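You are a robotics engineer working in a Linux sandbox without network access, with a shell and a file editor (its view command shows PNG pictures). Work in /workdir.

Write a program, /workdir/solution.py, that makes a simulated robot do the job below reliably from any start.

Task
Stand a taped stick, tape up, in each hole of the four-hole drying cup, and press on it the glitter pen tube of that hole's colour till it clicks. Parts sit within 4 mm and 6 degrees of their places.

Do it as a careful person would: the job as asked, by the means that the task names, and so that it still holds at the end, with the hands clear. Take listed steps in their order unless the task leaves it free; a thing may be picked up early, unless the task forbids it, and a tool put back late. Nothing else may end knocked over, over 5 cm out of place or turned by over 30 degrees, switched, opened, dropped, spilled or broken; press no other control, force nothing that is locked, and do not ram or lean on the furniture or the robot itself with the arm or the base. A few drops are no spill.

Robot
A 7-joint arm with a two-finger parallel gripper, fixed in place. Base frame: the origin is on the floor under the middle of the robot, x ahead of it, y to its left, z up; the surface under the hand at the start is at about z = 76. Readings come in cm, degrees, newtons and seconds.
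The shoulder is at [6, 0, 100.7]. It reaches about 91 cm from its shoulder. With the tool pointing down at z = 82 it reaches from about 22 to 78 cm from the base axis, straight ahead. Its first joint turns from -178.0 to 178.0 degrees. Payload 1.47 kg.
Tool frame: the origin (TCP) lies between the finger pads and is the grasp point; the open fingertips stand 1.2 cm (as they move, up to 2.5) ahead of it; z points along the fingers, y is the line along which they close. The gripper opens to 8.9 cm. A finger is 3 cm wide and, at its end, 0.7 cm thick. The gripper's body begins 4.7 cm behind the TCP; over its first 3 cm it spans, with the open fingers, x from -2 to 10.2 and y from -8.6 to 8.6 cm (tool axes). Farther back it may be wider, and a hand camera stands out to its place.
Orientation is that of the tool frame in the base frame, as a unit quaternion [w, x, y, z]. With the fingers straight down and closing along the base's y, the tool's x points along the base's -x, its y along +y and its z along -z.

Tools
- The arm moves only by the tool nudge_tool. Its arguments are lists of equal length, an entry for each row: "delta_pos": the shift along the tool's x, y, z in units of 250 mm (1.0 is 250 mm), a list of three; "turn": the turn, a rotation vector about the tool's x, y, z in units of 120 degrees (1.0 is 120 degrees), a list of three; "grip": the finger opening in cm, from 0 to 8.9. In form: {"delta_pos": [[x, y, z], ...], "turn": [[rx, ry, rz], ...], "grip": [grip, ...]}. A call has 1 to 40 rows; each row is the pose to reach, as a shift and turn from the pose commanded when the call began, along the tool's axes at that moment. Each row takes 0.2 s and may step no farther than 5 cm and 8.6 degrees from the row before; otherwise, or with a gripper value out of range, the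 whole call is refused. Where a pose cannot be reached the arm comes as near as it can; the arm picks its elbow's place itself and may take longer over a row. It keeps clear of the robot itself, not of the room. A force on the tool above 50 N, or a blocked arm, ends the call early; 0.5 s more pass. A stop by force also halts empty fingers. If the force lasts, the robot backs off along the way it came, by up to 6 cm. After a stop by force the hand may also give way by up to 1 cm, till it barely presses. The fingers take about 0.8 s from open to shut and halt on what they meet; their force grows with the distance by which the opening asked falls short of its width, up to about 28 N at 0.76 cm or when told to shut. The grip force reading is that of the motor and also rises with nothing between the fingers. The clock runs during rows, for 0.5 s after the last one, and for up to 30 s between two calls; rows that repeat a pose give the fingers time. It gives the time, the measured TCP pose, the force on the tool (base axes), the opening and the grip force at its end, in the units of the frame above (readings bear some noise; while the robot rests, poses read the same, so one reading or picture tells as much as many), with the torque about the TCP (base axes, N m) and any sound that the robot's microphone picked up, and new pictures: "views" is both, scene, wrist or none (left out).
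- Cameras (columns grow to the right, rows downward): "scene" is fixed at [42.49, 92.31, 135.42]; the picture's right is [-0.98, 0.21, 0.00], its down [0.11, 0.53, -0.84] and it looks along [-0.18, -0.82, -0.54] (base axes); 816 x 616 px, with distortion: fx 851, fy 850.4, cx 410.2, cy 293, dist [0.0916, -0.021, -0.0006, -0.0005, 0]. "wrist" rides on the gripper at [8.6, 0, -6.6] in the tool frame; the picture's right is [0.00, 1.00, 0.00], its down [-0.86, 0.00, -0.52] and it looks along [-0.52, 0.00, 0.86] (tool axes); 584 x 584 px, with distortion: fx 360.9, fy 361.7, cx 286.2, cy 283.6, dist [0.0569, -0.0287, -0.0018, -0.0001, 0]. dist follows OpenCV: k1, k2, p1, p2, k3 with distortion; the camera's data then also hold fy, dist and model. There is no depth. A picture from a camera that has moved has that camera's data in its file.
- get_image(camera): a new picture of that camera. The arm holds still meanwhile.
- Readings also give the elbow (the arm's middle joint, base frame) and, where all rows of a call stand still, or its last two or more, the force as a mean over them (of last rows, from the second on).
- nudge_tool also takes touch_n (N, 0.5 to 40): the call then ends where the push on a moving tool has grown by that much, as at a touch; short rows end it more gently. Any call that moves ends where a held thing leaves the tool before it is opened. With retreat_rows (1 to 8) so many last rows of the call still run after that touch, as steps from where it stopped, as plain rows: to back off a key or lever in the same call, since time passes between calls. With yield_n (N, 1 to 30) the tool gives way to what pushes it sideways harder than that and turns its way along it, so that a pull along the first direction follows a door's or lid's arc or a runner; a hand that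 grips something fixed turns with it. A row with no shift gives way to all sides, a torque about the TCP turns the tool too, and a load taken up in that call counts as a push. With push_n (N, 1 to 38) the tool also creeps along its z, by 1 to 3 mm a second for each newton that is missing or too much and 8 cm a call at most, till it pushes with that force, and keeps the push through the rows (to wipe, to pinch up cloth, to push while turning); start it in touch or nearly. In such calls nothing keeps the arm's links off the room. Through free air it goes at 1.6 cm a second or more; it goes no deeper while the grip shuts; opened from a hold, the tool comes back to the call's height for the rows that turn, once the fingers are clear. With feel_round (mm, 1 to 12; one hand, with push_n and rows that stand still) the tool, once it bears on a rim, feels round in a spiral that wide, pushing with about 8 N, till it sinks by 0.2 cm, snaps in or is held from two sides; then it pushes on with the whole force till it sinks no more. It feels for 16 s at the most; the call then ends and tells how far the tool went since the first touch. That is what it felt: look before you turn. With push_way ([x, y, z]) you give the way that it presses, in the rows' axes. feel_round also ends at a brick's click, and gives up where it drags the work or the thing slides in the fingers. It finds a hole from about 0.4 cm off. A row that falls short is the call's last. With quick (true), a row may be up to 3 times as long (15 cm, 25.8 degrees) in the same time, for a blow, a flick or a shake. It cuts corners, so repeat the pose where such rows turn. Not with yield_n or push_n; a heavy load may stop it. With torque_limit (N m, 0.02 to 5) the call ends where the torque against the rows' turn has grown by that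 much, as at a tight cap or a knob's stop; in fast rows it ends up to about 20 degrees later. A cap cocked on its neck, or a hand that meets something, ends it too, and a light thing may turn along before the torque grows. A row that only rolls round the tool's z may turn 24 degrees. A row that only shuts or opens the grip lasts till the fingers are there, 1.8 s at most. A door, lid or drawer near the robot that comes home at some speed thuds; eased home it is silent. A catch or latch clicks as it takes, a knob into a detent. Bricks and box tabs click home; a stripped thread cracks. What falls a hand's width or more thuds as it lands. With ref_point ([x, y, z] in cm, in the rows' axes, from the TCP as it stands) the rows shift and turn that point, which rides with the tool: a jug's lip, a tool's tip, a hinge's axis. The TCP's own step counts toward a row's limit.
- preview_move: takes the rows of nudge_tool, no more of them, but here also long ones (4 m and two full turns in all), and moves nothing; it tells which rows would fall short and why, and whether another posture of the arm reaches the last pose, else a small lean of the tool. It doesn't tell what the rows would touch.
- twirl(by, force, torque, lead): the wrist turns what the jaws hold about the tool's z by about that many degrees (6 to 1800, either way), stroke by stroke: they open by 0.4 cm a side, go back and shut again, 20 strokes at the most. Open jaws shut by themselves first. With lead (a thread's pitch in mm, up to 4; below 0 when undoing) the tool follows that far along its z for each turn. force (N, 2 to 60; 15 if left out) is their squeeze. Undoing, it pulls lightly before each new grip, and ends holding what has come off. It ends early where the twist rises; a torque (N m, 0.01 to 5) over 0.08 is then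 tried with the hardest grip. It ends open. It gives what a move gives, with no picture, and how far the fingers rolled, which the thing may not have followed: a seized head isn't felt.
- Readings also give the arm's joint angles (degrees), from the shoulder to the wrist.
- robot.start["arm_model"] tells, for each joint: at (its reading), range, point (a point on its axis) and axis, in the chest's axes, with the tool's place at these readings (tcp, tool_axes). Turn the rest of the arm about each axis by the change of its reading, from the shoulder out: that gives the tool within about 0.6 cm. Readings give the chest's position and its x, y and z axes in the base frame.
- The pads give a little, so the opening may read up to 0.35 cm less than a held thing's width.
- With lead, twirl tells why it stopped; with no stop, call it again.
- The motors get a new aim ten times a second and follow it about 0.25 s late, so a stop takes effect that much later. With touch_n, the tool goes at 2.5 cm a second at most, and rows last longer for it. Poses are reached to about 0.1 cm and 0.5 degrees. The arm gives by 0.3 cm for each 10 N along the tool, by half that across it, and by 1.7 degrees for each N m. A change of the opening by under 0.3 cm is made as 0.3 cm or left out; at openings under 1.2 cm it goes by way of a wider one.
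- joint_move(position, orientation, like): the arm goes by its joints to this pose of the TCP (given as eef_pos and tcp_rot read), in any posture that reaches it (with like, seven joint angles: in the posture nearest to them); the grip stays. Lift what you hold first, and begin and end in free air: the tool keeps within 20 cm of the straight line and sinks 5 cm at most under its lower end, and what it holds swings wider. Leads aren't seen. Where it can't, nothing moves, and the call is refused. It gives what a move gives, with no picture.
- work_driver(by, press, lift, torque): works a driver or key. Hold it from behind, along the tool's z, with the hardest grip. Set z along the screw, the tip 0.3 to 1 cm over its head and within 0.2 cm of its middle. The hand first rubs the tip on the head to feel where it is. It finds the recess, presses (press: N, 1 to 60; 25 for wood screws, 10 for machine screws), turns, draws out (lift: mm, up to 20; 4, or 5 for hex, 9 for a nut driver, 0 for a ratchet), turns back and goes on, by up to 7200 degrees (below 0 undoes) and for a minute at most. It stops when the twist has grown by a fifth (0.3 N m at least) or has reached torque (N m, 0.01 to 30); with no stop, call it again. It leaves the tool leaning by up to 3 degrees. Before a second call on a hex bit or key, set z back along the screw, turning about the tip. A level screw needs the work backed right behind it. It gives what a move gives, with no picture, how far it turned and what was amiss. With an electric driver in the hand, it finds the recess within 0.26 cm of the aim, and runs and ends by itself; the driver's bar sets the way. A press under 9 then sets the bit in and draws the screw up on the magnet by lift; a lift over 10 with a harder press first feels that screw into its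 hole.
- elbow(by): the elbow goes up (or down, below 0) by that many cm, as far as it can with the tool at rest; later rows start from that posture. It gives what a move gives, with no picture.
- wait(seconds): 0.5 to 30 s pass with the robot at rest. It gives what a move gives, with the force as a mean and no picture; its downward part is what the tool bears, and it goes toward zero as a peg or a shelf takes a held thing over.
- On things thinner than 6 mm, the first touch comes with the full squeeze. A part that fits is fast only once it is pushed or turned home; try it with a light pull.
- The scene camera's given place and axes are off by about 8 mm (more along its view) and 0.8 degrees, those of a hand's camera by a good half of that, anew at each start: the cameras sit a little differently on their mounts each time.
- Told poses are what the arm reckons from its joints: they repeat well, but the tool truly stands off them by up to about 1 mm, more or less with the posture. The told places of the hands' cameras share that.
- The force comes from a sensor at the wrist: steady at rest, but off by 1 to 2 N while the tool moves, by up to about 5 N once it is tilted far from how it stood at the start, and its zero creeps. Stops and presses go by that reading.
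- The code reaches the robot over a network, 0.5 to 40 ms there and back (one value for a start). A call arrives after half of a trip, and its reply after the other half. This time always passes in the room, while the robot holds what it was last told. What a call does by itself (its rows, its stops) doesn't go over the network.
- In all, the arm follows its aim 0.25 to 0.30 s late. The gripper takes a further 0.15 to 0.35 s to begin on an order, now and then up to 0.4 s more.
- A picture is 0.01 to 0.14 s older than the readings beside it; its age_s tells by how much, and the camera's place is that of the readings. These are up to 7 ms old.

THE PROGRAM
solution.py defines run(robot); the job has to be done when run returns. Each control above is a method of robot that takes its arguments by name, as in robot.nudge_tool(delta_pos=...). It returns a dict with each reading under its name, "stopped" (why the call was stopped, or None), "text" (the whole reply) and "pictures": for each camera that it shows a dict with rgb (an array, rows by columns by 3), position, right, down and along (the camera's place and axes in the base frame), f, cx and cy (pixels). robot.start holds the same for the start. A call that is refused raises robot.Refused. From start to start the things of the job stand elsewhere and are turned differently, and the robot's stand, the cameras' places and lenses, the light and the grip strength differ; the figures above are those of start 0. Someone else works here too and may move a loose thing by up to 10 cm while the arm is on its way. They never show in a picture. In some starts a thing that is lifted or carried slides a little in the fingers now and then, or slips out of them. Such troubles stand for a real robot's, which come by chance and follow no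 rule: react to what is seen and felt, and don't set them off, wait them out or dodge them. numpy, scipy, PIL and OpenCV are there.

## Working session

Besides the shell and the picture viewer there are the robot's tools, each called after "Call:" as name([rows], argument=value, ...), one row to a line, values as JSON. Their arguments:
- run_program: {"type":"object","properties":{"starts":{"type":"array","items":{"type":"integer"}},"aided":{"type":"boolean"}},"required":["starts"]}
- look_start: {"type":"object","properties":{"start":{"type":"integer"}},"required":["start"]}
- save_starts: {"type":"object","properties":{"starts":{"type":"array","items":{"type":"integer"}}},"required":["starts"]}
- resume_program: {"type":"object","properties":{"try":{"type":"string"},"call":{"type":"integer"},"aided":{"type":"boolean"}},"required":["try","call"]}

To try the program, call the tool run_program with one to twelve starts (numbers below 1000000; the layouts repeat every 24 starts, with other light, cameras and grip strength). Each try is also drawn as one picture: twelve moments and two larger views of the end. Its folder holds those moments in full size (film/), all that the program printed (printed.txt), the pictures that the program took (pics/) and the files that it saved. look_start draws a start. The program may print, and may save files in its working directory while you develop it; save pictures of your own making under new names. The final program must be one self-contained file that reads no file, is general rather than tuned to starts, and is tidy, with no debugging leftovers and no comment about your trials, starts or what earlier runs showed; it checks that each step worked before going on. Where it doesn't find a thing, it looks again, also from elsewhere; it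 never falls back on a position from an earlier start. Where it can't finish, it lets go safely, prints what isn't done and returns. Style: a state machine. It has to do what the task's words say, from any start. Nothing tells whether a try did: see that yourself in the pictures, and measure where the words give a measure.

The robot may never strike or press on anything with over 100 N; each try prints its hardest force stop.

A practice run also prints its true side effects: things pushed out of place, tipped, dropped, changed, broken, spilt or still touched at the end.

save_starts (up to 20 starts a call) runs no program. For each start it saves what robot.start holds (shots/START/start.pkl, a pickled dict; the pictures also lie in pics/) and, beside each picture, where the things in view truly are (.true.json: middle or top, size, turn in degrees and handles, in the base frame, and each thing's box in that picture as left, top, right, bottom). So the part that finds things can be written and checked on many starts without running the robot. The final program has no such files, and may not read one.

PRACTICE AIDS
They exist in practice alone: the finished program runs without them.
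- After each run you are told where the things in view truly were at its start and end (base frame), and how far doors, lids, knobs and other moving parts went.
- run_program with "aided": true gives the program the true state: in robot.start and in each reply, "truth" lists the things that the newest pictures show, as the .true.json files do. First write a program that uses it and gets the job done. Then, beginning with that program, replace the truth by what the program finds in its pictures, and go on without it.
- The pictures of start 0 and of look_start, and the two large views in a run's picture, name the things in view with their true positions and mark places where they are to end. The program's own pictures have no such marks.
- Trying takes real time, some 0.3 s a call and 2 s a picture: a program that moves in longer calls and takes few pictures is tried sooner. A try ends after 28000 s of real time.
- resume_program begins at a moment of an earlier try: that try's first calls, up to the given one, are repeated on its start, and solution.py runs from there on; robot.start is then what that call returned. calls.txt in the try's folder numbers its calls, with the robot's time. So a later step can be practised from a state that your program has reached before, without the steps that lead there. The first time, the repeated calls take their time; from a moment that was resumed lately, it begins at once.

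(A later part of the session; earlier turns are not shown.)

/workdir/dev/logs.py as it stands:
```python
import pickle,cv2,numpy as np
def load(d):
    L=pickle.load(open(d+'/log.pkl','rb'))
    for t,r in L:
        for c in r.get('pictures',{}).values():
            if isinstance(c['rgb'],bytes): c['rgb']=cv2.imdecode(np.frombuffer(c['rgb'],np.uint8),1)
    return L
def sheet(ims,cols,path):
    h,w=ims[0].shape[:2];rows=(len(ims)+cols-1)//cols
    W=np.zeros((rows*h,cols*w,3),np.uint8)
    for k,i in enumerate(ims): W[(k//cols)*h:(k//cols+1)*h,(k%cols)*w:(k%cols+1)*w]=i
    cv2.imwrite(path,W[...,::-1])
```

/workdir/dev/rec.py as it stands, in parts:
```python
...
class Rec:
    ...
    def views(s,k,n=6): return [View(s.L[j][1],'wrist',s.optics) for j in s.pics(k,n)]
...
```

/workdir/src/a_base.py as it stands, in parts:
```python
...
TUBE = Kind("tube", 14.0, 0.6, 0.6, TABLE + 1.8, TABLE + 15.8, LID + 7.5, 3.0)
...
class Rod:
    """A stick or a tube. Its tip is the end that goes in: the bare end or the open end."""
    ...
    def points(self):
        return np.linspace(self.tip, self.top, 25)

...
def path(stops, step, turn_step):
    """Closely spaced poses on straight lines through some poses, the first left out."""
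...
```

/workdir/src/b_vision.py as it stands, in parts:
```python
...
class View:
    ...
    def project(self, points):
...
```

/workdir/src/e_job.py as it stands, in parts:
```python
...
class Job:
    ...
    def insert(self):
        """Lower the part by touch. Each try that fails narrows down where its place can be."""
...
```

```bash
cd /workdir && awk '$1>=360 && $1<=368' runs/031_start16/out.txt | cut -c1-130 | grep "standing\|room" | tail -5; python - <<'E'
import sys; sys.path.insert(0,'dev')
from rec import *
R=Rec('runs/031_start59'); v=R.views(401,1)[0]; a=cv2.resize(v.rgb[190:390,192:392],(500,500),interpolation=cv2.INTER_CUBIC)
R=Rec('runs/031_start16'); V=R.views(367,2); ims=[a]
for v in V:
    im=v.rgb.copy(); 
    for p in v.project(Rod(TUBE,(57.4,35.8,101.2)).points()[[0,-1]]): cv2.circle(im,tuple(p.astype(int)),2,(255,0,255),-1)
    ims.append(cv2.resize(im,(500,500)))
cv2.imwrite('tmp/v.png',np.hstack(ims)[...,::-1].clip(0,255).astype(np.uint8))
E
```

```text
363 standing [ 57.5  37.4 105.7] 0.87 0.08 -0.47
364 room 3.00 0.60 0.00
367 standing [68.67 26.84 91.8 ] 0.21 32.78 47.91
```

View /workdir/tmp/v.png

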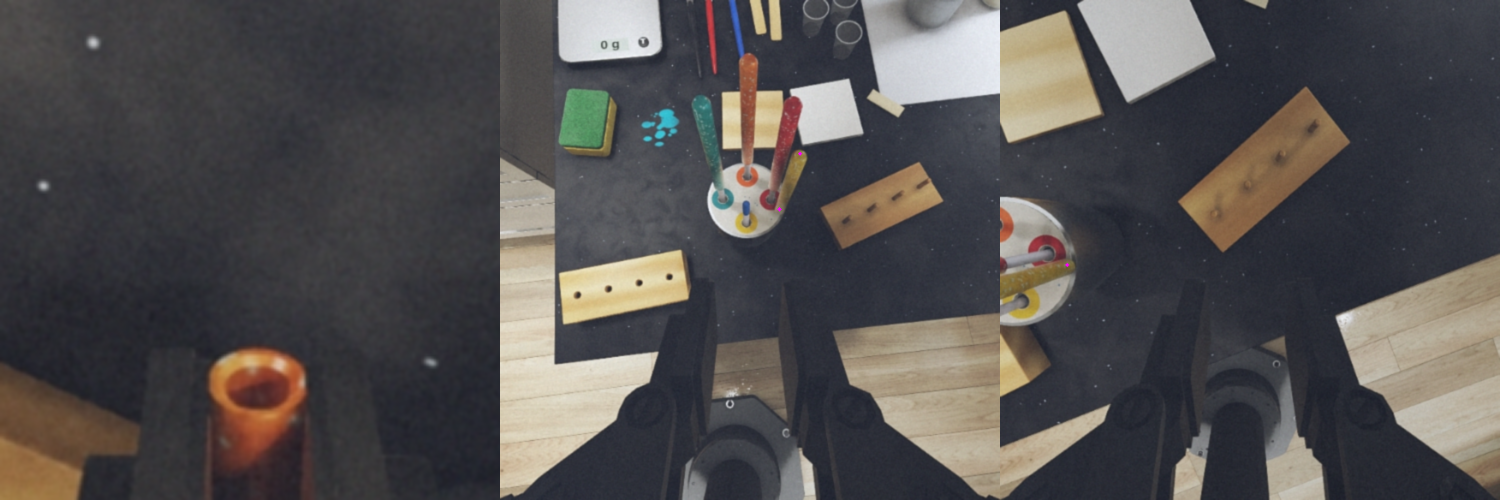

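```bash
cd /workdir && wc -l src/*.py && cat src/a_base.py src/b_vision.py
```

```text
  238 src/a_base.py
  514 src/b_vision.py
  131 src/c_arm.py
  223 src/d_scene.py
  541 src/e_job.py
 1647 total
"""Stand a taped stick in each hole of the drying cup and click the matching glitter tube onto it.

Lengths are in cm, angles in degrees, forces in N, and places in the robot's base frame.
"""
from collections import Counter, namedtuple
from enum import Enum, auto
from functools import partial
from itertools import islice, product

import cv2
import numpy as np
from scipy.optimize import least_squares, linear_sum_assignment
from scipy.spatial.transform import Rotation

# ---------------------------------------------------------------- the robot and the parts

UP = np.array([0.0, 0.0, 1.0])
SHOULDER = np.array([6.0, 0.0, 100.7])
WRIST_BACK, WRIST_OFFSET, ARM_LENGTH = 24.7, 7.6, 62.5   # wrist joint from the TCP; usable stretch
FOREARM_RADIUS, LOWEST_ELBOW = 6.0, 114.0
USUAL_JOINTS = (-16.0, 0.0, 80.0, 0.0, 91.0, 0.0)        # from the second joint on
FINGERTIP, PAD_HALF = 2.5, 1.55                          # ahead of the TCP when nearly shut; half width
CAMERA_OUT, CAMERA_BACK = 8.6, 6.6                       # the hand's camera from the TCP
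HOUSING_FROM = 0.88                                      # the hand may fill its picture from this share down
WIDE_OPEN = 8.5
LEAN = 25.0                                              # the tool's usual outward lean
MOST_LEAN = 65.0                                         # beyond it a held part's tip is not measured

TABLE = 76.0
LID = TABLE + 11.2
CUP_RADIUS, HOLE_CIRCLE, RING_RADIUS = 4.7, 2.9, 1.32
BLOCK_HALF = np.array([8.5, 3.5])
PEG_HEIGHT = 2.8
SLOTS = 4.2 * np.array([-1.5, -0.5, 0.5, 1.5])
TAPE_LENGTH = 3.0
ROUNDING = 0.3                                           # of the edge at a part's top
OVERHEAD = TABLE + 37                                    # the empty hand clears everything from here up

RING_HUES = {"red": -2.0, "orange": 19.0, "yellow": 50.0, "teal": 180.0}
TAPE_HUE, WOOD_HUE = -140.0, 35.0

# mouth: the height at which the part's tip starts to go in; depth: how far it goes in from there
Kind = namedtuple("Kind", "name length radius tip_radius block_top stock_top mouth depth")
STICK = Kind("stick", 16.5, 0.35, 0.3, TABLE + 3.6, TABLE + 17.1, LID, 9.0)
TUBE = Kind("tube", 14.0, 0.6, 0.6, TABLE + 1.8, TABLE + 15.8, LID + 7.5, 3.0)

Task = namedtuple("Task", "kind colour")
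TASKS = [Task(kind, colour) for kind in (STICK, TUBE) for colour in RING_HUES]

# How a part sits in the fingers: the angle between the two, how far ahead of the TCP the part
# passes, and how far under its top.
Hold = namedtuple("Hold", "lean ahead down")

# Holds on a standing part, the surest first, each with the room that the hand has to have for it.
TOP_HOLDS = {Hold(LEAN, 0.0, 3.0): 0.3, Hold(LEAN, 0.0, 2.1): 0.3, Hold(LEAN, 0.0, 1.2): 0.15,
             Hold(LEAN, 2.2, 3.2): 0.15, Hold(LEAN, 3.6, 4.4): 0.15}

PICK_LOOKS = [(7, 9), (1, 5)]    # the hand looks at a standing part from so far back and above its top
CUP_LOOKS = (12.0, 8.5)          # a held part is looked at so far from the cup's middle
LAST_LEG = 3.0                   # and comes over its place in a straight line this long
SIDE_APPROACH = 6.0              # the hand comes at a fallen part from so far off
AIM_ERROR, CATCH = 0.3, 0.2      # how far off the aim may be; how near it must be for a part to slip in
FAINT_BORE, CLEAR_BORE = 0.03, 0.22   # scores from which a tube's end is likely, or surely, its open one
MOST_SETBACKS, MOST_PRESSES = 7, 3

Block = namedtuple("Block", "centre yaw")
Grasp = namedtuple("Grasp", "pos rot width rod")    # rod: the part as it lies once the fingers have shut

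# The tool's azimuth, the side of the cup that it comes from, and the tip's height on the way and at its lowest.
Delivery = namedtuple("Delivery", "azimuth side height lowest")


class Trouble(Exception):
    """The step in hand did not go as planned."""


class Rod:
    """A stick or a tube. Its tip is the end that goes in: the bare end or the open end."""

    def __init__(self, kind, top, axis=UP, colour=None, hue=TAPE_HUE):
        self.kind, self.top, self.axis = kind, np.array(top, float), unit(axis)
        self.colour, self.hue = colour, hue

    @property
    def tip(self):
        return self.top - self.kind.length * self.axis

    @property
    def middle(self):
        return self.top - self.kind.length / 2 * self.axis

    @property
    def upright(self):
        return self.axis[2] > np.cos(np.radians(8))

    @property
    def axes(self):
        """A frame with z along the rod and x pointing under it."""
        return turn(UP, bearing(self.axis)) @ turn((0, 1, 0), np.degrees(np.arccos(self.axis[2])))

    def points(self):
        return np.linspace(self.tip, self.top, 25)

    def at(self, top, axis=UP):
        return Rod(self.kind, top, axis, self.colour, self.hue)

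    def moved(self, shift=(0, 0, 0), rot=np.eye(3)):
        return self.at(rot @ self.top + shift, rot @ self.axis)

    def seen_from(self, pos, rot):
        """The same part in the frame of the tool."""
        return self.moved(-pos).moved(rot=rot.T)

    def through(self, tip, top):
        """The same part, laid midway between two points."""
        return self.at((tip + top + self.kind.length * unit(top - tip)) / 2, top - tip)

    def reversed(self):
        return self.at(self.tip, -self.axis)

    def swung(self, angle, down):
        """The same part, turned on the table about a point so far under its top."""
        pivot = self.top - down * self.axis
        return self.moved(-pivot).moved(pivot, turn(UP, angle))

    def grasp(self, hold, roll):
        """The tool's pose for a hold, rolled round the part by an angle."""
        rot = self.axes @ frame(roll, hold.lean)
        return self.top - hold.down * self.axis - hold.ahead * rot[:, 2], rot


# ---------------------------------------------------------------- geometry

def unit(a):
    return a / np.maximum(np.linalg.norm(a, axis=-1, keepdims=True), 1e-9)


def wrap(angle):
    return (angle + 180.0) % 360.0 - 180.0


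def heading(azimuth):
    a = np.radians(azimuth)
    return np.stack([np.cos(a), np.sin(a), np.zeros_like(a)], -1)


def bearing(vector):
    return np.degrees(np.arctan2(vector[..., 1], vector[..., 0]))


def azimuth_of(point):
    return bearing(point - SHOULDER)


def level(point, z):
    return np.array([point[0], point[1], z], float)


def flat_distance(a, b):
    return np.linalg.norm(a[..., :2] - b[..., :2], axis=-1)


def turn(axis, angle):
    return Rotation.from_rotvec(np.radians(angle) * np.asarray(axis, float)).as_matrix()


def frame(azimuth, lean=LEAN):
    """Tool axes for fingers that lean from straight down toward an azimuth, camera on that side."""
    out, s, c = heading(azimuth), np.sin(np.radians(lean)), np.cos(np.radians(lean))
    z, x = s * out - c * UP, c * out + s * UP
    return np.column_stack([x, np.cross(z, x), z])


def twist(pos, rot):
    """How far the tool is turned from facing straight out from the shoulder."""
    return wrap(bearing(rot[:, 1]) + 90 - azimuth_of(pos))


def in_reach(pos, rot):
    arm = pos - WRIST_BACK * rot[:, 2] - SHOULDER
    along = arm @ rot[:, 2]
    return np.hypot(along, np.linalg.norm(arm - along * rot[:, 2]) - WRIST_OFFSET) <= ARM_LENGTH


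def pulled_in(pos, rot):
    """The place itself, or the nearest one toward the robot that the arm reaches."""
    inward = -heading(azimuth_of(pos))
    return next((p for p in pos + np.arange(0, 40, 0.5)[:, None] * inward if in_reach(p, rot)), pos)


def column(pos, rot, z):
    """Poses from a pose straight up to a height, giving way toward the robot where the reach ends."""
    heights = np.linspace(pos[2], z, int((z - pos[2]) / 2.4) + 2)
    return [(pos, rot)] + [(pulled_in(level(pos, height), rot), rot) for height in heights[1:]]


def path(stops, step, turn_step):
    """Closely spaced poses on straight lines through some poses, the first left out."""
    poses = []
    for (p0, r0), (p1, r1) in zip(stops, stops[1:]):
        spin = Rotation.from_matrix(r0.T @ r1).as_rotvec(degrees=True)
        count = int(max(1, np.ceil(np.linalg.norm(p1 - p0) / step), np.ceil(np.linalg.norm(spin) / turn_step)))
        poses += [(p0 + t * (p1 - p0), r0 @ turn(spin, t)) for t in np.arange(1, count + 1) / count]
    return poses


def grid(centre, half, step, z):
    a = np.arange(-half, half + step / 2, step)
    x, y = np.meshgrid(centre[0] + a, centre[1] + a, indexing="ij")
    return np.stack([x, y, np.full_like(x, z)], -1)


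def hand_boxes(width):
    """The hand as boxes (low corner, high corner) in the tool frame; the first eight are the fingers."""
    w = width / 2
    side = [((-PAD_HALF, w, 1.6), (PAD_HALF, w + 0.8, FINGERTIP)),
            ((-PAD_HALF, w, -2.0), (PAD_HALF, w + 1.15, 1.6)),
            ((-PAD_HALF, w, -3.2), (PAD_HALF, w + 2.2, -2.0)),
            ((-1.7, 0.4, -6.0), (1.7, w + 4.3, -3.2))]
    mirrored = [((lo[0], -hi[1], lo[2]), (hi[0], -lo[1], hi[2])) for lo, hi in side]
    body = [((-2.4, -5.8, -16.0), (3.8, 5.8, -4.7)),
            ((-4.7, -2.0, -12.5), (-2.0, 2.0, -6.5)),
            ((3.8, -2.4, -12.0), (10.3, 2.4, -4.7)),
            ((-4.5, -4.5, -19.0), (4.5, 4.5, -12.0)),
            ((-8.0, -8.0, -30.0), (8.0, 8.0, -19.0))]
    return np.array(side + mirrored + body)


def corners(boxes):
    return np.stack([np.stack([boxes[:, i, 0], boxes[:, j, 1], boxes[:, k, 2]], -1)
                     for i, j, k in product((0, 1), repeat=3)], 1)


def distance_to_line(points, a, b):
    along = np.clip((points - a) @ unit(b - a), 0, np.linalg.norm(b - a))
    return np.linalg.norm(points - a - along[..., None] * unit(b - a), axis=-1)


# ---------------------------------------------------------------- pictures

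class Optics:
    """What is learnt about the wrist camera: its offset on the mount, and its black and white."""

    def __init__(self):
        self.mount = np.zeros(6)
        self.black, self.white = np.zeros(3), np.full(3, 255.0)


class View:
    """One picture, with the camera's model and the pixels that the hand does not hide."""

    def __init__(self, reply, camera, optics):
        picture = reply["pictures"][camera]
        self.rgb = cv2.GaussianBlur(picture["rgb"].astype(np.float32), (0, 0), 0.6)
        self.told_pos = np.array(picture["position"], float)
        self.told_rot = Rotation.from_matrix(
            np.column_stack([picture["right"], picture["down"], picture["along"]])).as_matrix()
        self.matrix = np.array([[picture["f"], 0, picture["cx"]],
                                [0, picture.get("fy", picture["f"]), picture["cy"]], [0, 0, 1.0]])
        self.dist = np.array(picture.get("dist", np.zeros(5)), float)
        self.apply(optics)
        self.cup = None
        self.free = np.zeros(self.rgb.shape[:2], np.float32)
        self.free[2:-2, 2:-2] = 1
        if camera == "wrist":
            self.free[int(HOUSING_FROM * len(self.free)):] = 0
            pos, rot = pose_of(reply)
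            for box in corners(hand_boxes(reply["width"])[:8]):
                self.blank(pos + box @ rot.T, 9)

    def blank(self, points, border):
        hull = cv2.convexHull(self.project(points).astype(np.int32))
        cv2.fillConvexPoly(self.free, hull, 0)
        cv2.polylines(self.free, [hull], True, 0, border)

    def allow_for(self, rods, cup):
        """From now on leave out the pixels on some rods, and the points behind the cup."""
        self.cup = cup
        for rod in rods:
            self.blank(outline(self, rod)[0], 5)

    def place(self, mount):
        self.pos = self.told_pos + self.told_rot @ mount[:3]
        self.rot = self.told_rot @ turn(mount[3:], 1.0)

    def apply(self, optics):
        """Colours become (red against cyan, yellow against blue, lightness), with the lid as white."""
        self.place(optics.mount)
        r, g, b = np.moveaxis(100 * (self.rgb - optics.black) / (optics.white - optics.black), -1, 0)
        self.colour = np.dstack([r - (g + b) / 2, 0.866 * (g - b), (r + g + b) / 3]).astype(np.float32)

    def project(self, points):
        c = (points - self.pos) @ self.rot
        x, y = np.moveaxis(np.clip(c[..., :2] / np.maximum(c[..., 2:], 1e-3), -1.5, 1.5), -1, 0)
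        k1, k2, p1, p2, k3 = self.dist
        r2 = x * x + y * y
        gain = 1 + r2 * (k1 + r2 * (k2 + r2 * k3))
        bent = np.stack([x * gain + 2 * p1 * x * y + p2 * (r2 + 2 * x * x),
                         y * gain + 2 * p2 * x * y + p1 * (r2 + 2 * y * y)], -1)
        return bent * self.matrix.diagonal()[:2] + self.matrix[:2, 2]

    def on_plane(self, pixels, z):
        xy = cv2.undistortPoints(pixels.reshape(-1, 1, 2), self.matrix, self.dist).reshape(-1, 2)
        rays = np.c_[xy, np.ones(len(xy))] @ self.rot.T
        return self.pos + rays * (z - self.pos[2]) / rays[:, 2:]

    def sees(self, pixels):
        return sample(self.free, pixels) > 0.99

    def locate(self, points):
        """The pixels of points in space, and whether nothing known hides them."""
        pixels = self.project(points)
        if self.cup is None:
            return pixels, self.sees(pixels)
        sight = self.pos - points
        under_lid = (LID - points[..., 2]) / sight[..., 2]
        nearest = ((self.cup - points) * sight)[..., :2].sum(-1) / ((sight[..., :2] ** 2).sum(-1) + 1e-6)
        passing = points + np.minimum(np.maximum(nearest, 0), under_lid)[..., None] * sight
        return pixels, self.sees(pixels) & ((under_lid < 0) | (flat_distance(passing, self.cup) > CUP_RADIUS))


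def pose_of(reply):
    w, x, y, z = reply["tcp_rot"]
    return np.array(reply["eef_pos"], float), Rotation.from_quat([x, y, z, w]).as_matrix()


def sample(image, pixels):
    flat = pixels.reshape(-1, 2).astype(np.float32)
    width = 512 if len(flat) > 512 else max(len(flat), 1)
    padded = np.concatenate([flat, np.zeros((width - len(flat) % width, 2), np.float32)])
    values = cv2.remap(image, padded.reshape(-1, width, 2), None, cv2.INTER_LINEAR,
                       borderMode=cv2.BORDER_REPLICATE)
    return values.reshape(-1, *image.shape[2:])[:len(flat)].reshape(pixels.shape[:-1] + image.shape[2:])


def chroma_of(colour):
    return np.hypot(colour[..., 0], colour[..., 1])


def tint(colour, hue, spread, chroma):
    """0 to 1: how clearly a colour lies within a spread of a hue."""
    near = np.clip((spread - np.abs(wrap(bearing(colour) - hue))) / 8 + 0.5, 0, 1)
    return near * np.clip(chroma_of(colour) / chroma - 0.5, 0, 1)


def colour_at(views, points):
    """The median colour of some points, over the views that show them."""
    colours = np.concatenate([sample(view.colour, pixels)[seen]
                              for view in views for pixels, seen in [view.locate(points)]])
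    return np.median(colours, 0) if len(colours) else np.zeros(3)


def plan_view(views, points):
    """The colours of a level grid, as a median over views, which leaves out what stands above it."""
< truncated lines 362-484 >
...er, outer = cover * (outside > -2), (1 - cover) * (outside < 1.2)
        scores.append(cv2.filter2D(wood, -1, (inner / inner.sum() - outer / outer.sum()).astype(np.float32)))
    scores = np.array(scores)
    best = scores.max(0)
    return [Block(points[i], yaws[scores[:, i[0], i[1]].argmax()])
            for i in peaks(best, points, 3, 9.0) if best[i] > 0.4]


def outline(view, rod):
    """Points round a rod's silhouette, their distances from its tip, and their normals in the picture."""
    kind, sight = rod.kind, unit(rod.middle - view.pos)
    side = unit(np.cross(rod.axis, sight))
    lengthwise = np.cross(sight, side)                      # toward the top, as the camera sees it
    across = np.cross(side, rod.axis) * np.sign(np.cross(side, rod.axis) @ lengthwise)
    arc = heading(np.linspace(0, 180, 13))[:, :2]
    rim, rim_normals = arc @ np.array([side, across]), arc @ np.array([side, lengthwise])
    along = np.linspace(0, kind.length - ROUNDING, 58)[1:-1]
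    spine = rod.tip + along[:, None] * rod.axis
    flank = np.where(along > kind.length - TAPE_LENGTH, kind.radius, kind.tip_radius)[:, None] * side
    crown = rod.top - ROUNDING * rod.axis + (kind.radius - ROUNDING) * rim + ROUNDING * rim_normals
    points = np.r_[spine + flank, crown, (spine - flank)[::-1], rod.tip - kind.tip_radius * rim]
    pixels = view.project(points)
    normals = unit((np.roll(pixels, -1, 0) - np.roll(pixels, 1, 0))[:, ::-1] * [1, -1])
    normals *= np.sign((normals * (pixels - pixels.mean(0))).sum())
    return points, np.r_[along, np.full(13, kind.length), along[::-1], np.zeros(13)], normals


def contrast(view, pixels, others, half_at):
    jump = np.linalg.norm(sample(view.rgb, pixels) - sample(view.rgb, others), axis=-1)
    return jump / (jump + half_at)


def edge_strength(view, pixels, normals, half_at):
    return contrast(view, pixels + 1.3 * normals, pixels - 1.3 * normals, half_at)


def best_shift(score, reach):
    """The level shift, up to a reach, that scores best; a long one has to score better."""
    best = np.zeros(3)
    for half, step in ((reach, 0.06), (0.06, 0.015)):
        shifts = grid(best, half, step, 0).reshape(-1, 3)
        best = shifts[(score(shifts) - 0.15 * (shifts ** 2).sum(1)).argmax()]
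    return best


def fit_standing(views, rod, reach):
    """Shift an upright rod so that the outline of its upper part lies on edges."""
    parts = []
    for view in views:
        points, along, normals = outline(view, rod)
        used = (along > rod.kind.length - TAPE_LENGTH) & view.sees(view.project(points))
        if used.sum() >= 10:
            parts.append((view, points[used], normals[used], np.where(along[used] == rod.kind.length, 2.0, 1.0)))
    if not parts:
        return rod
    return rod.moved(best_shift(lambda shifts: np.mean(
        [np.average(edge_strength(view, view.project(points + shifts[:, None]), normals, 30), 1, weights)
         for view, points, normals, weights in parts], 0), reach))


def hue_of(views, rod):
    return bearing(colour_at(views, rod.top - np.linspace(0, 2.5, 8)[:, None] * rod.axis))


def stands_out(views, rod):
    """0 to 1: how clearly the top of a rod shows, in most views, as a stripe of its own colour."""
    spine = rod.top - np.linspace(0.4, 5.0 if rod.kind is TUBE else TAPE_LENGTH - 0.3, 20)[:, None] * rod.axis
    scores = []
    for view in views:
        pixels, seen = view.locate(spine)
        edge = view.project(spine + rod.kind.radius * unit(np.cross(rod.axis, rod.top - view.pos))) - pixels
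        inside = np.mean([sample(view.colour, pixels + share * edge) for share in (-0.5, 0, 0.5)], 0)
        jump = np.min([np.linalg.norm(inside - sample(view.colour, pixels + side * (edge + 2 * unit(edge))), axis=-1)
                       for side in (1, -1)], 0)
        if seen.sum() >= 8:
            scores.append((jump / (jump + 8) * tint(inside, rod.hue, 25, 8))[seen].mean())
    return np.median(scores) if scores else 0.0


def seen_standing(views, rod, reach):
    """The rod where it stands within a reach of its expected place, or None."""
    rod = fit_standing(views, rod, reach)
    trace("standing", rod.top, stands_out(views, rod), hue_of(views, rod), rod.hue)
    return rod if stands_out(views, rod) > (0.3 if len(views) == 1 else 0.5) else None


def find_stock(views, kind, centre):
    """The block that holds the most parts of a kind, and those parts; the block is None if none shows."""
    stocks = [(None, [])]
    for block in find_blocks(views, centre, kind.block_top):
        rods = [fit_standing(views, Rod(kind, level(block.centre + slot * heading(block.yaw), kind.stock_top)), 0.6)
                for slot in SLOTS]
        rods = [Rod(kind, rod.top, hue=hue_of(views, rod)) for rod in rods]
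        rods = [rod for rod in rods if (abs(wrap(rod.hue - TAPE_HUE)) < 22) == (kind is STICK)]
        trace("slots", kind.name, block.centre, np.array([stands_out(views, rod) for rod in rods]))
        stocks.append((block, [rod for rod in rods if stands_out(views, rod) > 0.6]))
    return max(stocks, key=lambda stock: len(stock[1]))


def name_colours(tubes, hues):
    """Give the tubes their colours; hues holds the colours to look for and the hue to expect of each."""
    gaps = np.abs(wrap(np.array(list(hues.values()))[:, None] - [tube.hue for tube in tubes]))
    return [Rod(TUBE, tubes[k].top, UP, list(hues)[i], tubes[k].hue)
            for i, k in zip(*linear_sum_assignment(gaps ** 2)) if gaps[i, k] < 28]


def find_held_tip(views, rod, pivot, sideways):
    """A point in line of sight with a held rod's tip: there the views share an edge with a plain ground beyond."""
    last = views[-1]
    points, along, normals = outline(last, rod)
    used = along < 3.0
    normals, end = normals[used], along[used] == 0
    shifts = np.array(list(product(np.arange(-3.5, 3.5, 0.04), np.arange(-0.6, 0.61, 0.03))))
    shifts = shifts @ np.array([np.cross(sideways, rod.axis), sideways])
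    pixels = last.project(points[used] + shifts[:, None] * (1 - along[used, None] / np.linalg.norm(pivot - rod.tip)))
    arc, outward = pixels[:, end], normals[end]
    arc_edge = np.min([edge_strength(view, arc, outward, 10) for view in views], 0).mean(1)
    flank_edge = np.min([edge_strength(view, pixels[:, ~end], normals[~end], 20) for view in views], 0).mean(1)
    clutter = np.min([np.max([contrast(view, arc + 2 * outward, arc + far * outward, 10) for far in (5, 9)], 0).mean(1)
                      for view in views], 0)
    score = arc_edge + 0.4 * flank_edge - clutter
    k = (score - np.minimum(0.2 * (shifts ** 2).sum(1), 0.08 + 0.03 * np.linalg.norm(shifts, axis=1))).argmax()
    trace("tip", shifts[k] @ np.array([np.cross(sideways, rod.axis), sideways]).T, score[k])
    return rod.tip + shifts[k] * (score[k] > 0.3)


def fit_held(views, rod, pos, rot):
    """A held rod, swung about the pinch till its tip is where it shows. The views differ only in their background."""
    pivot = rod.top - max((rod.top - pos - 1.2 * rot[:, 2]) @ rod.axis, 0.5) * rod.axis
    for _ in range(2):
        tip = find_held_tip(views, rod, pivot, rot[:, 1])
        rod = rod.at(tip + rod.kind.length * unit(pivot - tip), pivot - tip)
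    return rod


# ---------------------------------------------------------------- finding a part that has fallen

def coloured(views, rod):
    """Each view with a mask of what has the colour of a tube, or of a stick's tape."""
    return [(view, tint(view.colour, rod.hue, 23, 8 if rod.kind is TUBE else 15).astype(np.float32)) for view in views]


def likenesses(views, rod):
    """Each view with a mask of what could belong to a part."""
    def white(colour):
        light = colour[..., 2]
        return np.clip((light - 28) / 10, 0, 1) * np.clip((0.45 * light - chroma_of(colour)) / 6, 0, 1)

    return [(view, mask if rod.kind is TUBE else np.maximum(mask, white(view.colour)))
            for view, mask in coloured(views, rod)]


def tone(view):
    """The colours of a view in a form that shade and exposure hardly change."""
    light = np.maximum(view.colour[..., 2:] + 10, 5)
    return np.dstack([view.colour[..., :2] / light, 0.12 * np.log(light)])


def find_upright(views, rod, feet):
    """The rod, stood on its tip at the likeliest of a grid of places; and a score."""
    masks, tops = coloured(views, rod), feet + rod.kind.length * UP
    colour = np.mean([support(masks, tops - down * UP) for down in (0.3, 1.5, 3.0, 4.5)], 0)
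    rods = [fit_standing(views, rod.at(tops[i]), 0.5) for i in peaks(colour - cv2.blur(colour, (11, 11)), tops, 4, 2.0)]
    scores = [stands_out(views, rod) * support(masks, rod.points()[-9:-1]).mean() for rod in rods]
    return rods[np.argmax(scores)], max(scores)


def find_fallen(before, views, rod, centre, props):
    """The rod, lying, standing or leaning on a prop, where its colour shows anew in the views; and a score."""
    near = np.ones((5, 5), np.uint8)
    masks = likenesses(views, rod)
    tones = [(tone(view), cv2.erode(tone(old), near), cv2.dilate(tone(old), near)) for view, old in zip(views, before)]

    def evidence(points):
        total = count = 0
        for (view, mask), old, (now, low, high) in zip(masks, before, tones):
            (pixels, seen), (old_pixels, seen_before) = view.locate(points), old.locate(points)
            seen, colour = seen & seen_before, sample(now, pixels)
            former = np.clip(colour, sample(low, old_pixels), sample(high, old_pixels))
            change = np.linalg.norm(colour - former, axis=-1)
            total, count = total + seen * sample(mask, pixels) * np.clip(change / 0.06 - 0.6, 0, 1), count + seen
        return total / np.maximum(count, 2.8)

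    length, floor = rod.kind.length, TABLE + rod.kind.tip_radius
    ground = grid(centre, 42, 0.4, 0).reshape(-1, 3)
    ground = ground[flat_distance(ground, SHOULDER) > 32]
    layers = (ground + z * UP for z in np.arange(floor, LID + 15, 0.6))
    cloud = np.concatenate([layer[support(masks, layer) > 0.5] for layer in layers])
    cloud = cloud[evidence(cloud) > 0.4]
    seeds = cloud[support(coloured(views, rod), cloud) > 0.4]
    if len(seeds) < 3:
        return rod, 0.0
    rng = np.random.default_rng(0)
    a, b = rng.choice(seeds, 60000), rng.choice(cloud, 60000)
    usable = np.argsort(np.abs(np.linalg.norm(b - a, axis=1) - 0.7 * length) // 3, kind="stable")[:2000]
    count = int(2 * length)
    a, b = a[usable, None], b[usable, None]
    lines = (a + b) / 2 + unit(b - a) * np.linspace(-length, length, 2 * count + 1)[:, None]
    aside = 1.6 * heading(bearing(b - a) + 90)
    narrow = evidence(lines) - np.minimum(evidence(lines + aside), evidence(lines - aside))
    sums = np.cumsum(np.where(lines[..., 2] > TABLE - 0.3, narrow, -1), 1)
    low = np.array([lines[:, count:, 2], lines[:, :-count, 2]]) < STICK.block_top + 2
    middles = (lines[:, count:] + lines[:, :-count]) / 2
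    steady = (flat_distance(middles[:, :, None], props).min(-1) < 9) | (flat_distance(middles, lines[:, count:]) < 1)
    borne = low.all(0) | low.any(0) & steady | (flat_distance(middles, centre) < CUP_RADIUS + 2)
    score = borne * (sums[:, count:] - sums[:, :-count]) / count
    line, start = np.unravel_index(score.argmax(), score.shape)
    ends = sorted([lines[line, start + 1], lines[line, start + count]], key=lambda end: end[2])
    return rod.through(*ends), score.max()


def fit_rod(views, rod, reach):
    """Move a rod freely in space till its outline lies on edges and its inside has its colour."""
    masks = likenesses(views, rod)

    def score(tip_shifts, top_shifts):
        total = count = 0
        for view, mask in masks:
            points, along, normals = outline(view, rod)
            share = along[:, None] / rod.kind.length
            used = view.locate(points)[1]
            pixels = view.project((points + tip_shifts[:, None] * (1 - share) + top_shifts[:, None] * share)[:, used])
            inside = sample(mask, pixels - 2.0 * normals[used])
            total += (edge_strength(view, pixels, normals[used], 30) * (0.3 + 0.7 * inside)).sum(1)
            count += used.sum()
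        return total / max(count, 1)

    best = 0.0
    for half in (reach, reach / 2, reach / 4, reach / 8, reach / 16):
        across = grid((0, 0), half, half / 5, 0).reshape(-1, 3) @ rod.axes.T
        slide, still = np.linspace(-2 * half, 2 * half, 41)[:, None] * rod.axis, np.zeros_like(across)
        moves = ((across, across), (across, still), (still, across), (across, -across), (slide, slide))
        for tip_shifts, top_shifts in moves:
            scores = score(tip_shifts, top_shifts)
            k, best = scores.argmax(), scores.max()
            rod = rod.through(rod.tip + tip_shifts[k], rod.top + top_shifts[k])
    return rod, best


def top_first(views, rod):
    """The rod with its ends named rightly: a stick's top is taped, and a tube's tip shows a dark bore."""
    def openness(way):
        facing = [view for view in views
                  if unit(way.tip - view.pos) @ way.axis > 0.3 and view.locate(way.points()[:2])[1].all()]
        return max((bore_score(view, way) for view in facing), default=FAINT_BORE)

    ways = rod, rod.reversed()
    if rod.kind is STICK:
        return max(ways, key=lambda way: support(coloured(views, rod), way.points()[-4:-1]).sum())
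    trace("bore", *map(openness, ways))
    return max(ways, key=openness)


def bore_score(view, rod):
    """How clearly a dark spot with a rim on all four sides shows in the face of a tube's tip."""
    strength = (chroma_of(view.colour) * tint(view.colour, rod.hue, 25, 4)).astype(np.float32)
    side = unit(np.cross(rod.axis, rod.tip - view.pos))
    ring = heading(np.arange(-33.75, 326, 22.5))[:, :2] @ np.array([side, np.cross(side, rod.axis)])
    shifts = np.array(list(product(np.linspace(-0.35, 0.35, 29), np.linspace(-0.2, 0.2, 17))))
    centres = rod.tip + shifts @ np.array([rod.axis, side])
    rim, bore = (sample(strength, view.project(centres[:, None] + radius * ring)) for radius in (0.5, 0.17))
    sides = (rim - bore).reshape(-1, 4, 4).mean(2)
    return ((0.8 * sides.min(1) + 0.2 * sides.mean(1)) / (rim.mean(1) + 10)).max()


def bare_places(views, rod, centre):
    """The rod laid flat in each place where the dark table is bare all round it, the nearest first."""
    dark = [(view, np.float32((view.colour[..., 2] < 42) & (chroma_of(view.colour) < 10))) for view in views]
    middles = grid(centre, 30, 2.5, TABLE).reshape(-1, 3)
    patch = np.array(list(product(np.linspace(-1, 1, 15) * (rod.kind.length / 2 + 1.5), np.linspace(-3, 3, 5), [0])))
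    places = [rod.at(middle + rod.kind.tip_radius * UP + rod.kind.length / 2 * heading(azimuth), heading(azimuth))
              for azimuth in np.arange(0, 360, 20.0)
              for middle in middles[support(dark, middles[:, None] + patch @ turn(UP, azimuth).T).min(1) > 0.6]]
    return sorted(places, key=lambda place: flat_distance(place.top, rod.top) + flat_distance(place.tip, rod.tip))
```

```bash
cd /workdir && cat src/c_arm.py
```

```text
# ---------------------------------------------------------------- the arm

class Arm:
    """Straight moves in the base frame. It keeps the commanded pose and the part that it holds."""

    def __init__(self, robot):
        self.robot, self.reply, self.optics = robot, robot.start, Optics()
        self.pos, self.rot = pose_of(self.reply)
        self.grip = min(self.reply["width"], WIDE_OPEN)
        self.held = None        # a Rod in the tool frame

    @property
    def measured(self):
        return pose_of(self.reply)[0]

    @property
    def push(self):
        """How hard the tool presses down."""
        return self.reply["contact_force"][2]

    @property
    def heard_click(self):
        lines = [line for line in self.reply["text"].splitlines() if line.startswith("heard")]
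        return any("snap" in line or "click" in line for line in lines)

    def held_now(self):
        """The held part in the base frame."""
        return self.held.moved(self.measured, self.rot)

    def hold(self, rod):
        """Note a part, given in the base frame, as held."""
        self.held = rod.seen_from(self.measured, self.rot)

    def rows(self, poses):
        return {"delta_pos": [(self.rot.T @ (p - self.pos) / 25).tolist() for p, _ in poses],
                "turn": [(Rotation.from_matrix(self.rot.T @ r).as_rotvec(degrees=True) / 120).tolist()
                         for _, r in poses],
                "grip": [float(self.grip)] * len(poses)}

    def move(self, pos=None, rot=None, grip=None, step=None, rest=0, via=(), **options):
        """Go straight to a pose, then rest for some rows. Tells whether nothing stopped the move."""
        goal = (self.pos if pos is None else pos, self.rot if rot is None else rot)
        self.grip = self.grip if grip is None else grip
        step, turn_step = (step or 2.5, 5.0) if self.held else (step or 4.0, 7.0)
        poses = path([(self.pos, self.rot), *via, goal], step, turn_step) + [goal] * rest
        options.setdefault("views", "none")
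        for first in range(0, len(poses), 36):
            batch = poses[first:first + 36]
            self.reply = self.robot.nudge_tool(**self.rows(batch), **options)
            self.settle(batch)
            if self.reply["stopped"]:
                return False
        return True

    def settle(self, poses):
        """Take over the pose that a call ended in, and notice a part that has slipped out."""
        pos, rot = pose_of(self.reply)
        self.pos, self.rot = poses[-1]
        if self.reply["stopped"]:
            self.pos, self.rot = pos, min(poses, key=lambda pose: np.linalg.norm(pose[0] - pos))[1]
        elif np.linalg.norm(self.reply["contact_force"]) < 4 and np.linalg.norm(pos - self.pos) > 0.3:
            self.pos = pos
        if Rotation.from_matrix(rot.T @ self.rot).magnitude() > np.radians(1.2):
            self.rot = rot
        if self.held and (self.reply["width"] < 0.3 or "left the tool" in (self.reply["stopped"] or "")):
            self.held = None
            raise Trouble("the part slipped out of the fingers")

    def reach(self, pos, rot=None, **options):
        """A move through free air, which has to arrive."""
        if not self.move(pos, rot, **options) or np.linalg.norm(self.measured - pos) > 1.5:
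            raise Trouble("the hand did not get to its place")

    def follow(self, poses):
        """Go through poses in free air, unless the hand is at the last one already."""
        pos, rot = poses[-1]
        if np.linalg.norm(pos - self.pos) > 0.05 or not np.allclose(rot, self.rot, atol=0.005):
            self.reach(pos, rot, via=poses[1:-1])

    def rise(self, z):
        self.follow(column(self.pos, self.rot, max(z, self.pos[2])))

    def lift_elbow(self):
        if self.reply["elbow"][2] < LOWEST_ELBOW + 8:
            self.reply = self.robot.elbow(by=20)

    def untangle(self):
        """Where the joints have wound up, go high above the things and back to the usual posture."""
        joints, azimuth = np.array(self.reply["joint angles"]), azimuth_of(self.pos)
        if np.all(np.abs(joints[[0, 2, 4, 5, 6]] - [azimuth, 0, 0, 90, 0]) < [80, 100, 100, 90, 165]):
            return
        z = max(self.pos[2], OVERHEAD + (20 if self.held else 7))
        self.move(level(SHOULDER + 42 * heading(azimuth), z), frame(azimuth), via=column(self.pos, self.rot, z)[1:])
        postures = np.linspace(self.reply["joint angles"], [azimuth, *USUAL_JOINTS], 9)
        trace("untangle", joints, postures[0])
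        if self.pos[2] > z - 8 and not self.assume(postures[-1]):
            for posture in postures[1:]:
                if self.pose_at(posture)[0][2] > z - 8:
                    self.assume(posture)
        trace("untangled", self.reply["joint angles"], self.reply["eef_pos"], self.reply["stopped"])

    def pose_at(self, posture):
        """The tool's pose at some joint angles."""
        start, model = self.robot.start, self.robot.start["arm_model"]
        pos, rot, chest = np.array(model["tcp"]), np.transpose(model["tool_axes"]), np.transpose(start["chest axes"])
        for angle, at, point, axis in reversed(list(zip(posture, model["at"], model["point"], model["axis"]))):
            spin = turn(axis, angle - at)
            pos, rot = point + spin @ (pos - point), spin @ rot
        return start["chest position"] + chest @ pos, Rotation.from_matrix(chest @ rot).as_matrix()

    def assume(self, posture):
        """Go by the joints to a posture. Tells whether the robot found a way."""
        pos, rot = self.pose_at(posture)
        orientation = np.roll(Rotation.from_matrix(rot).as_quat(), 1).tolist()
        try:
            self.reply = self.robot.joint_move(position=pos.tolist(), orientation=orientation, like=posture.tolist())
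        except self.robot.Refused:
            return False
        self.settle([(pos, rot)])
        return not self.reply["stopped"]

    def look(self):
        self.move(rest=2, views="wrist")
        return View(self.reply, "wrist", self.optics)

    def let_go(self):
        """Open the fingers just enough to free what is between them."""
        self.held = None
        self.move(grip=self.reply["width"] + 1.2)
```

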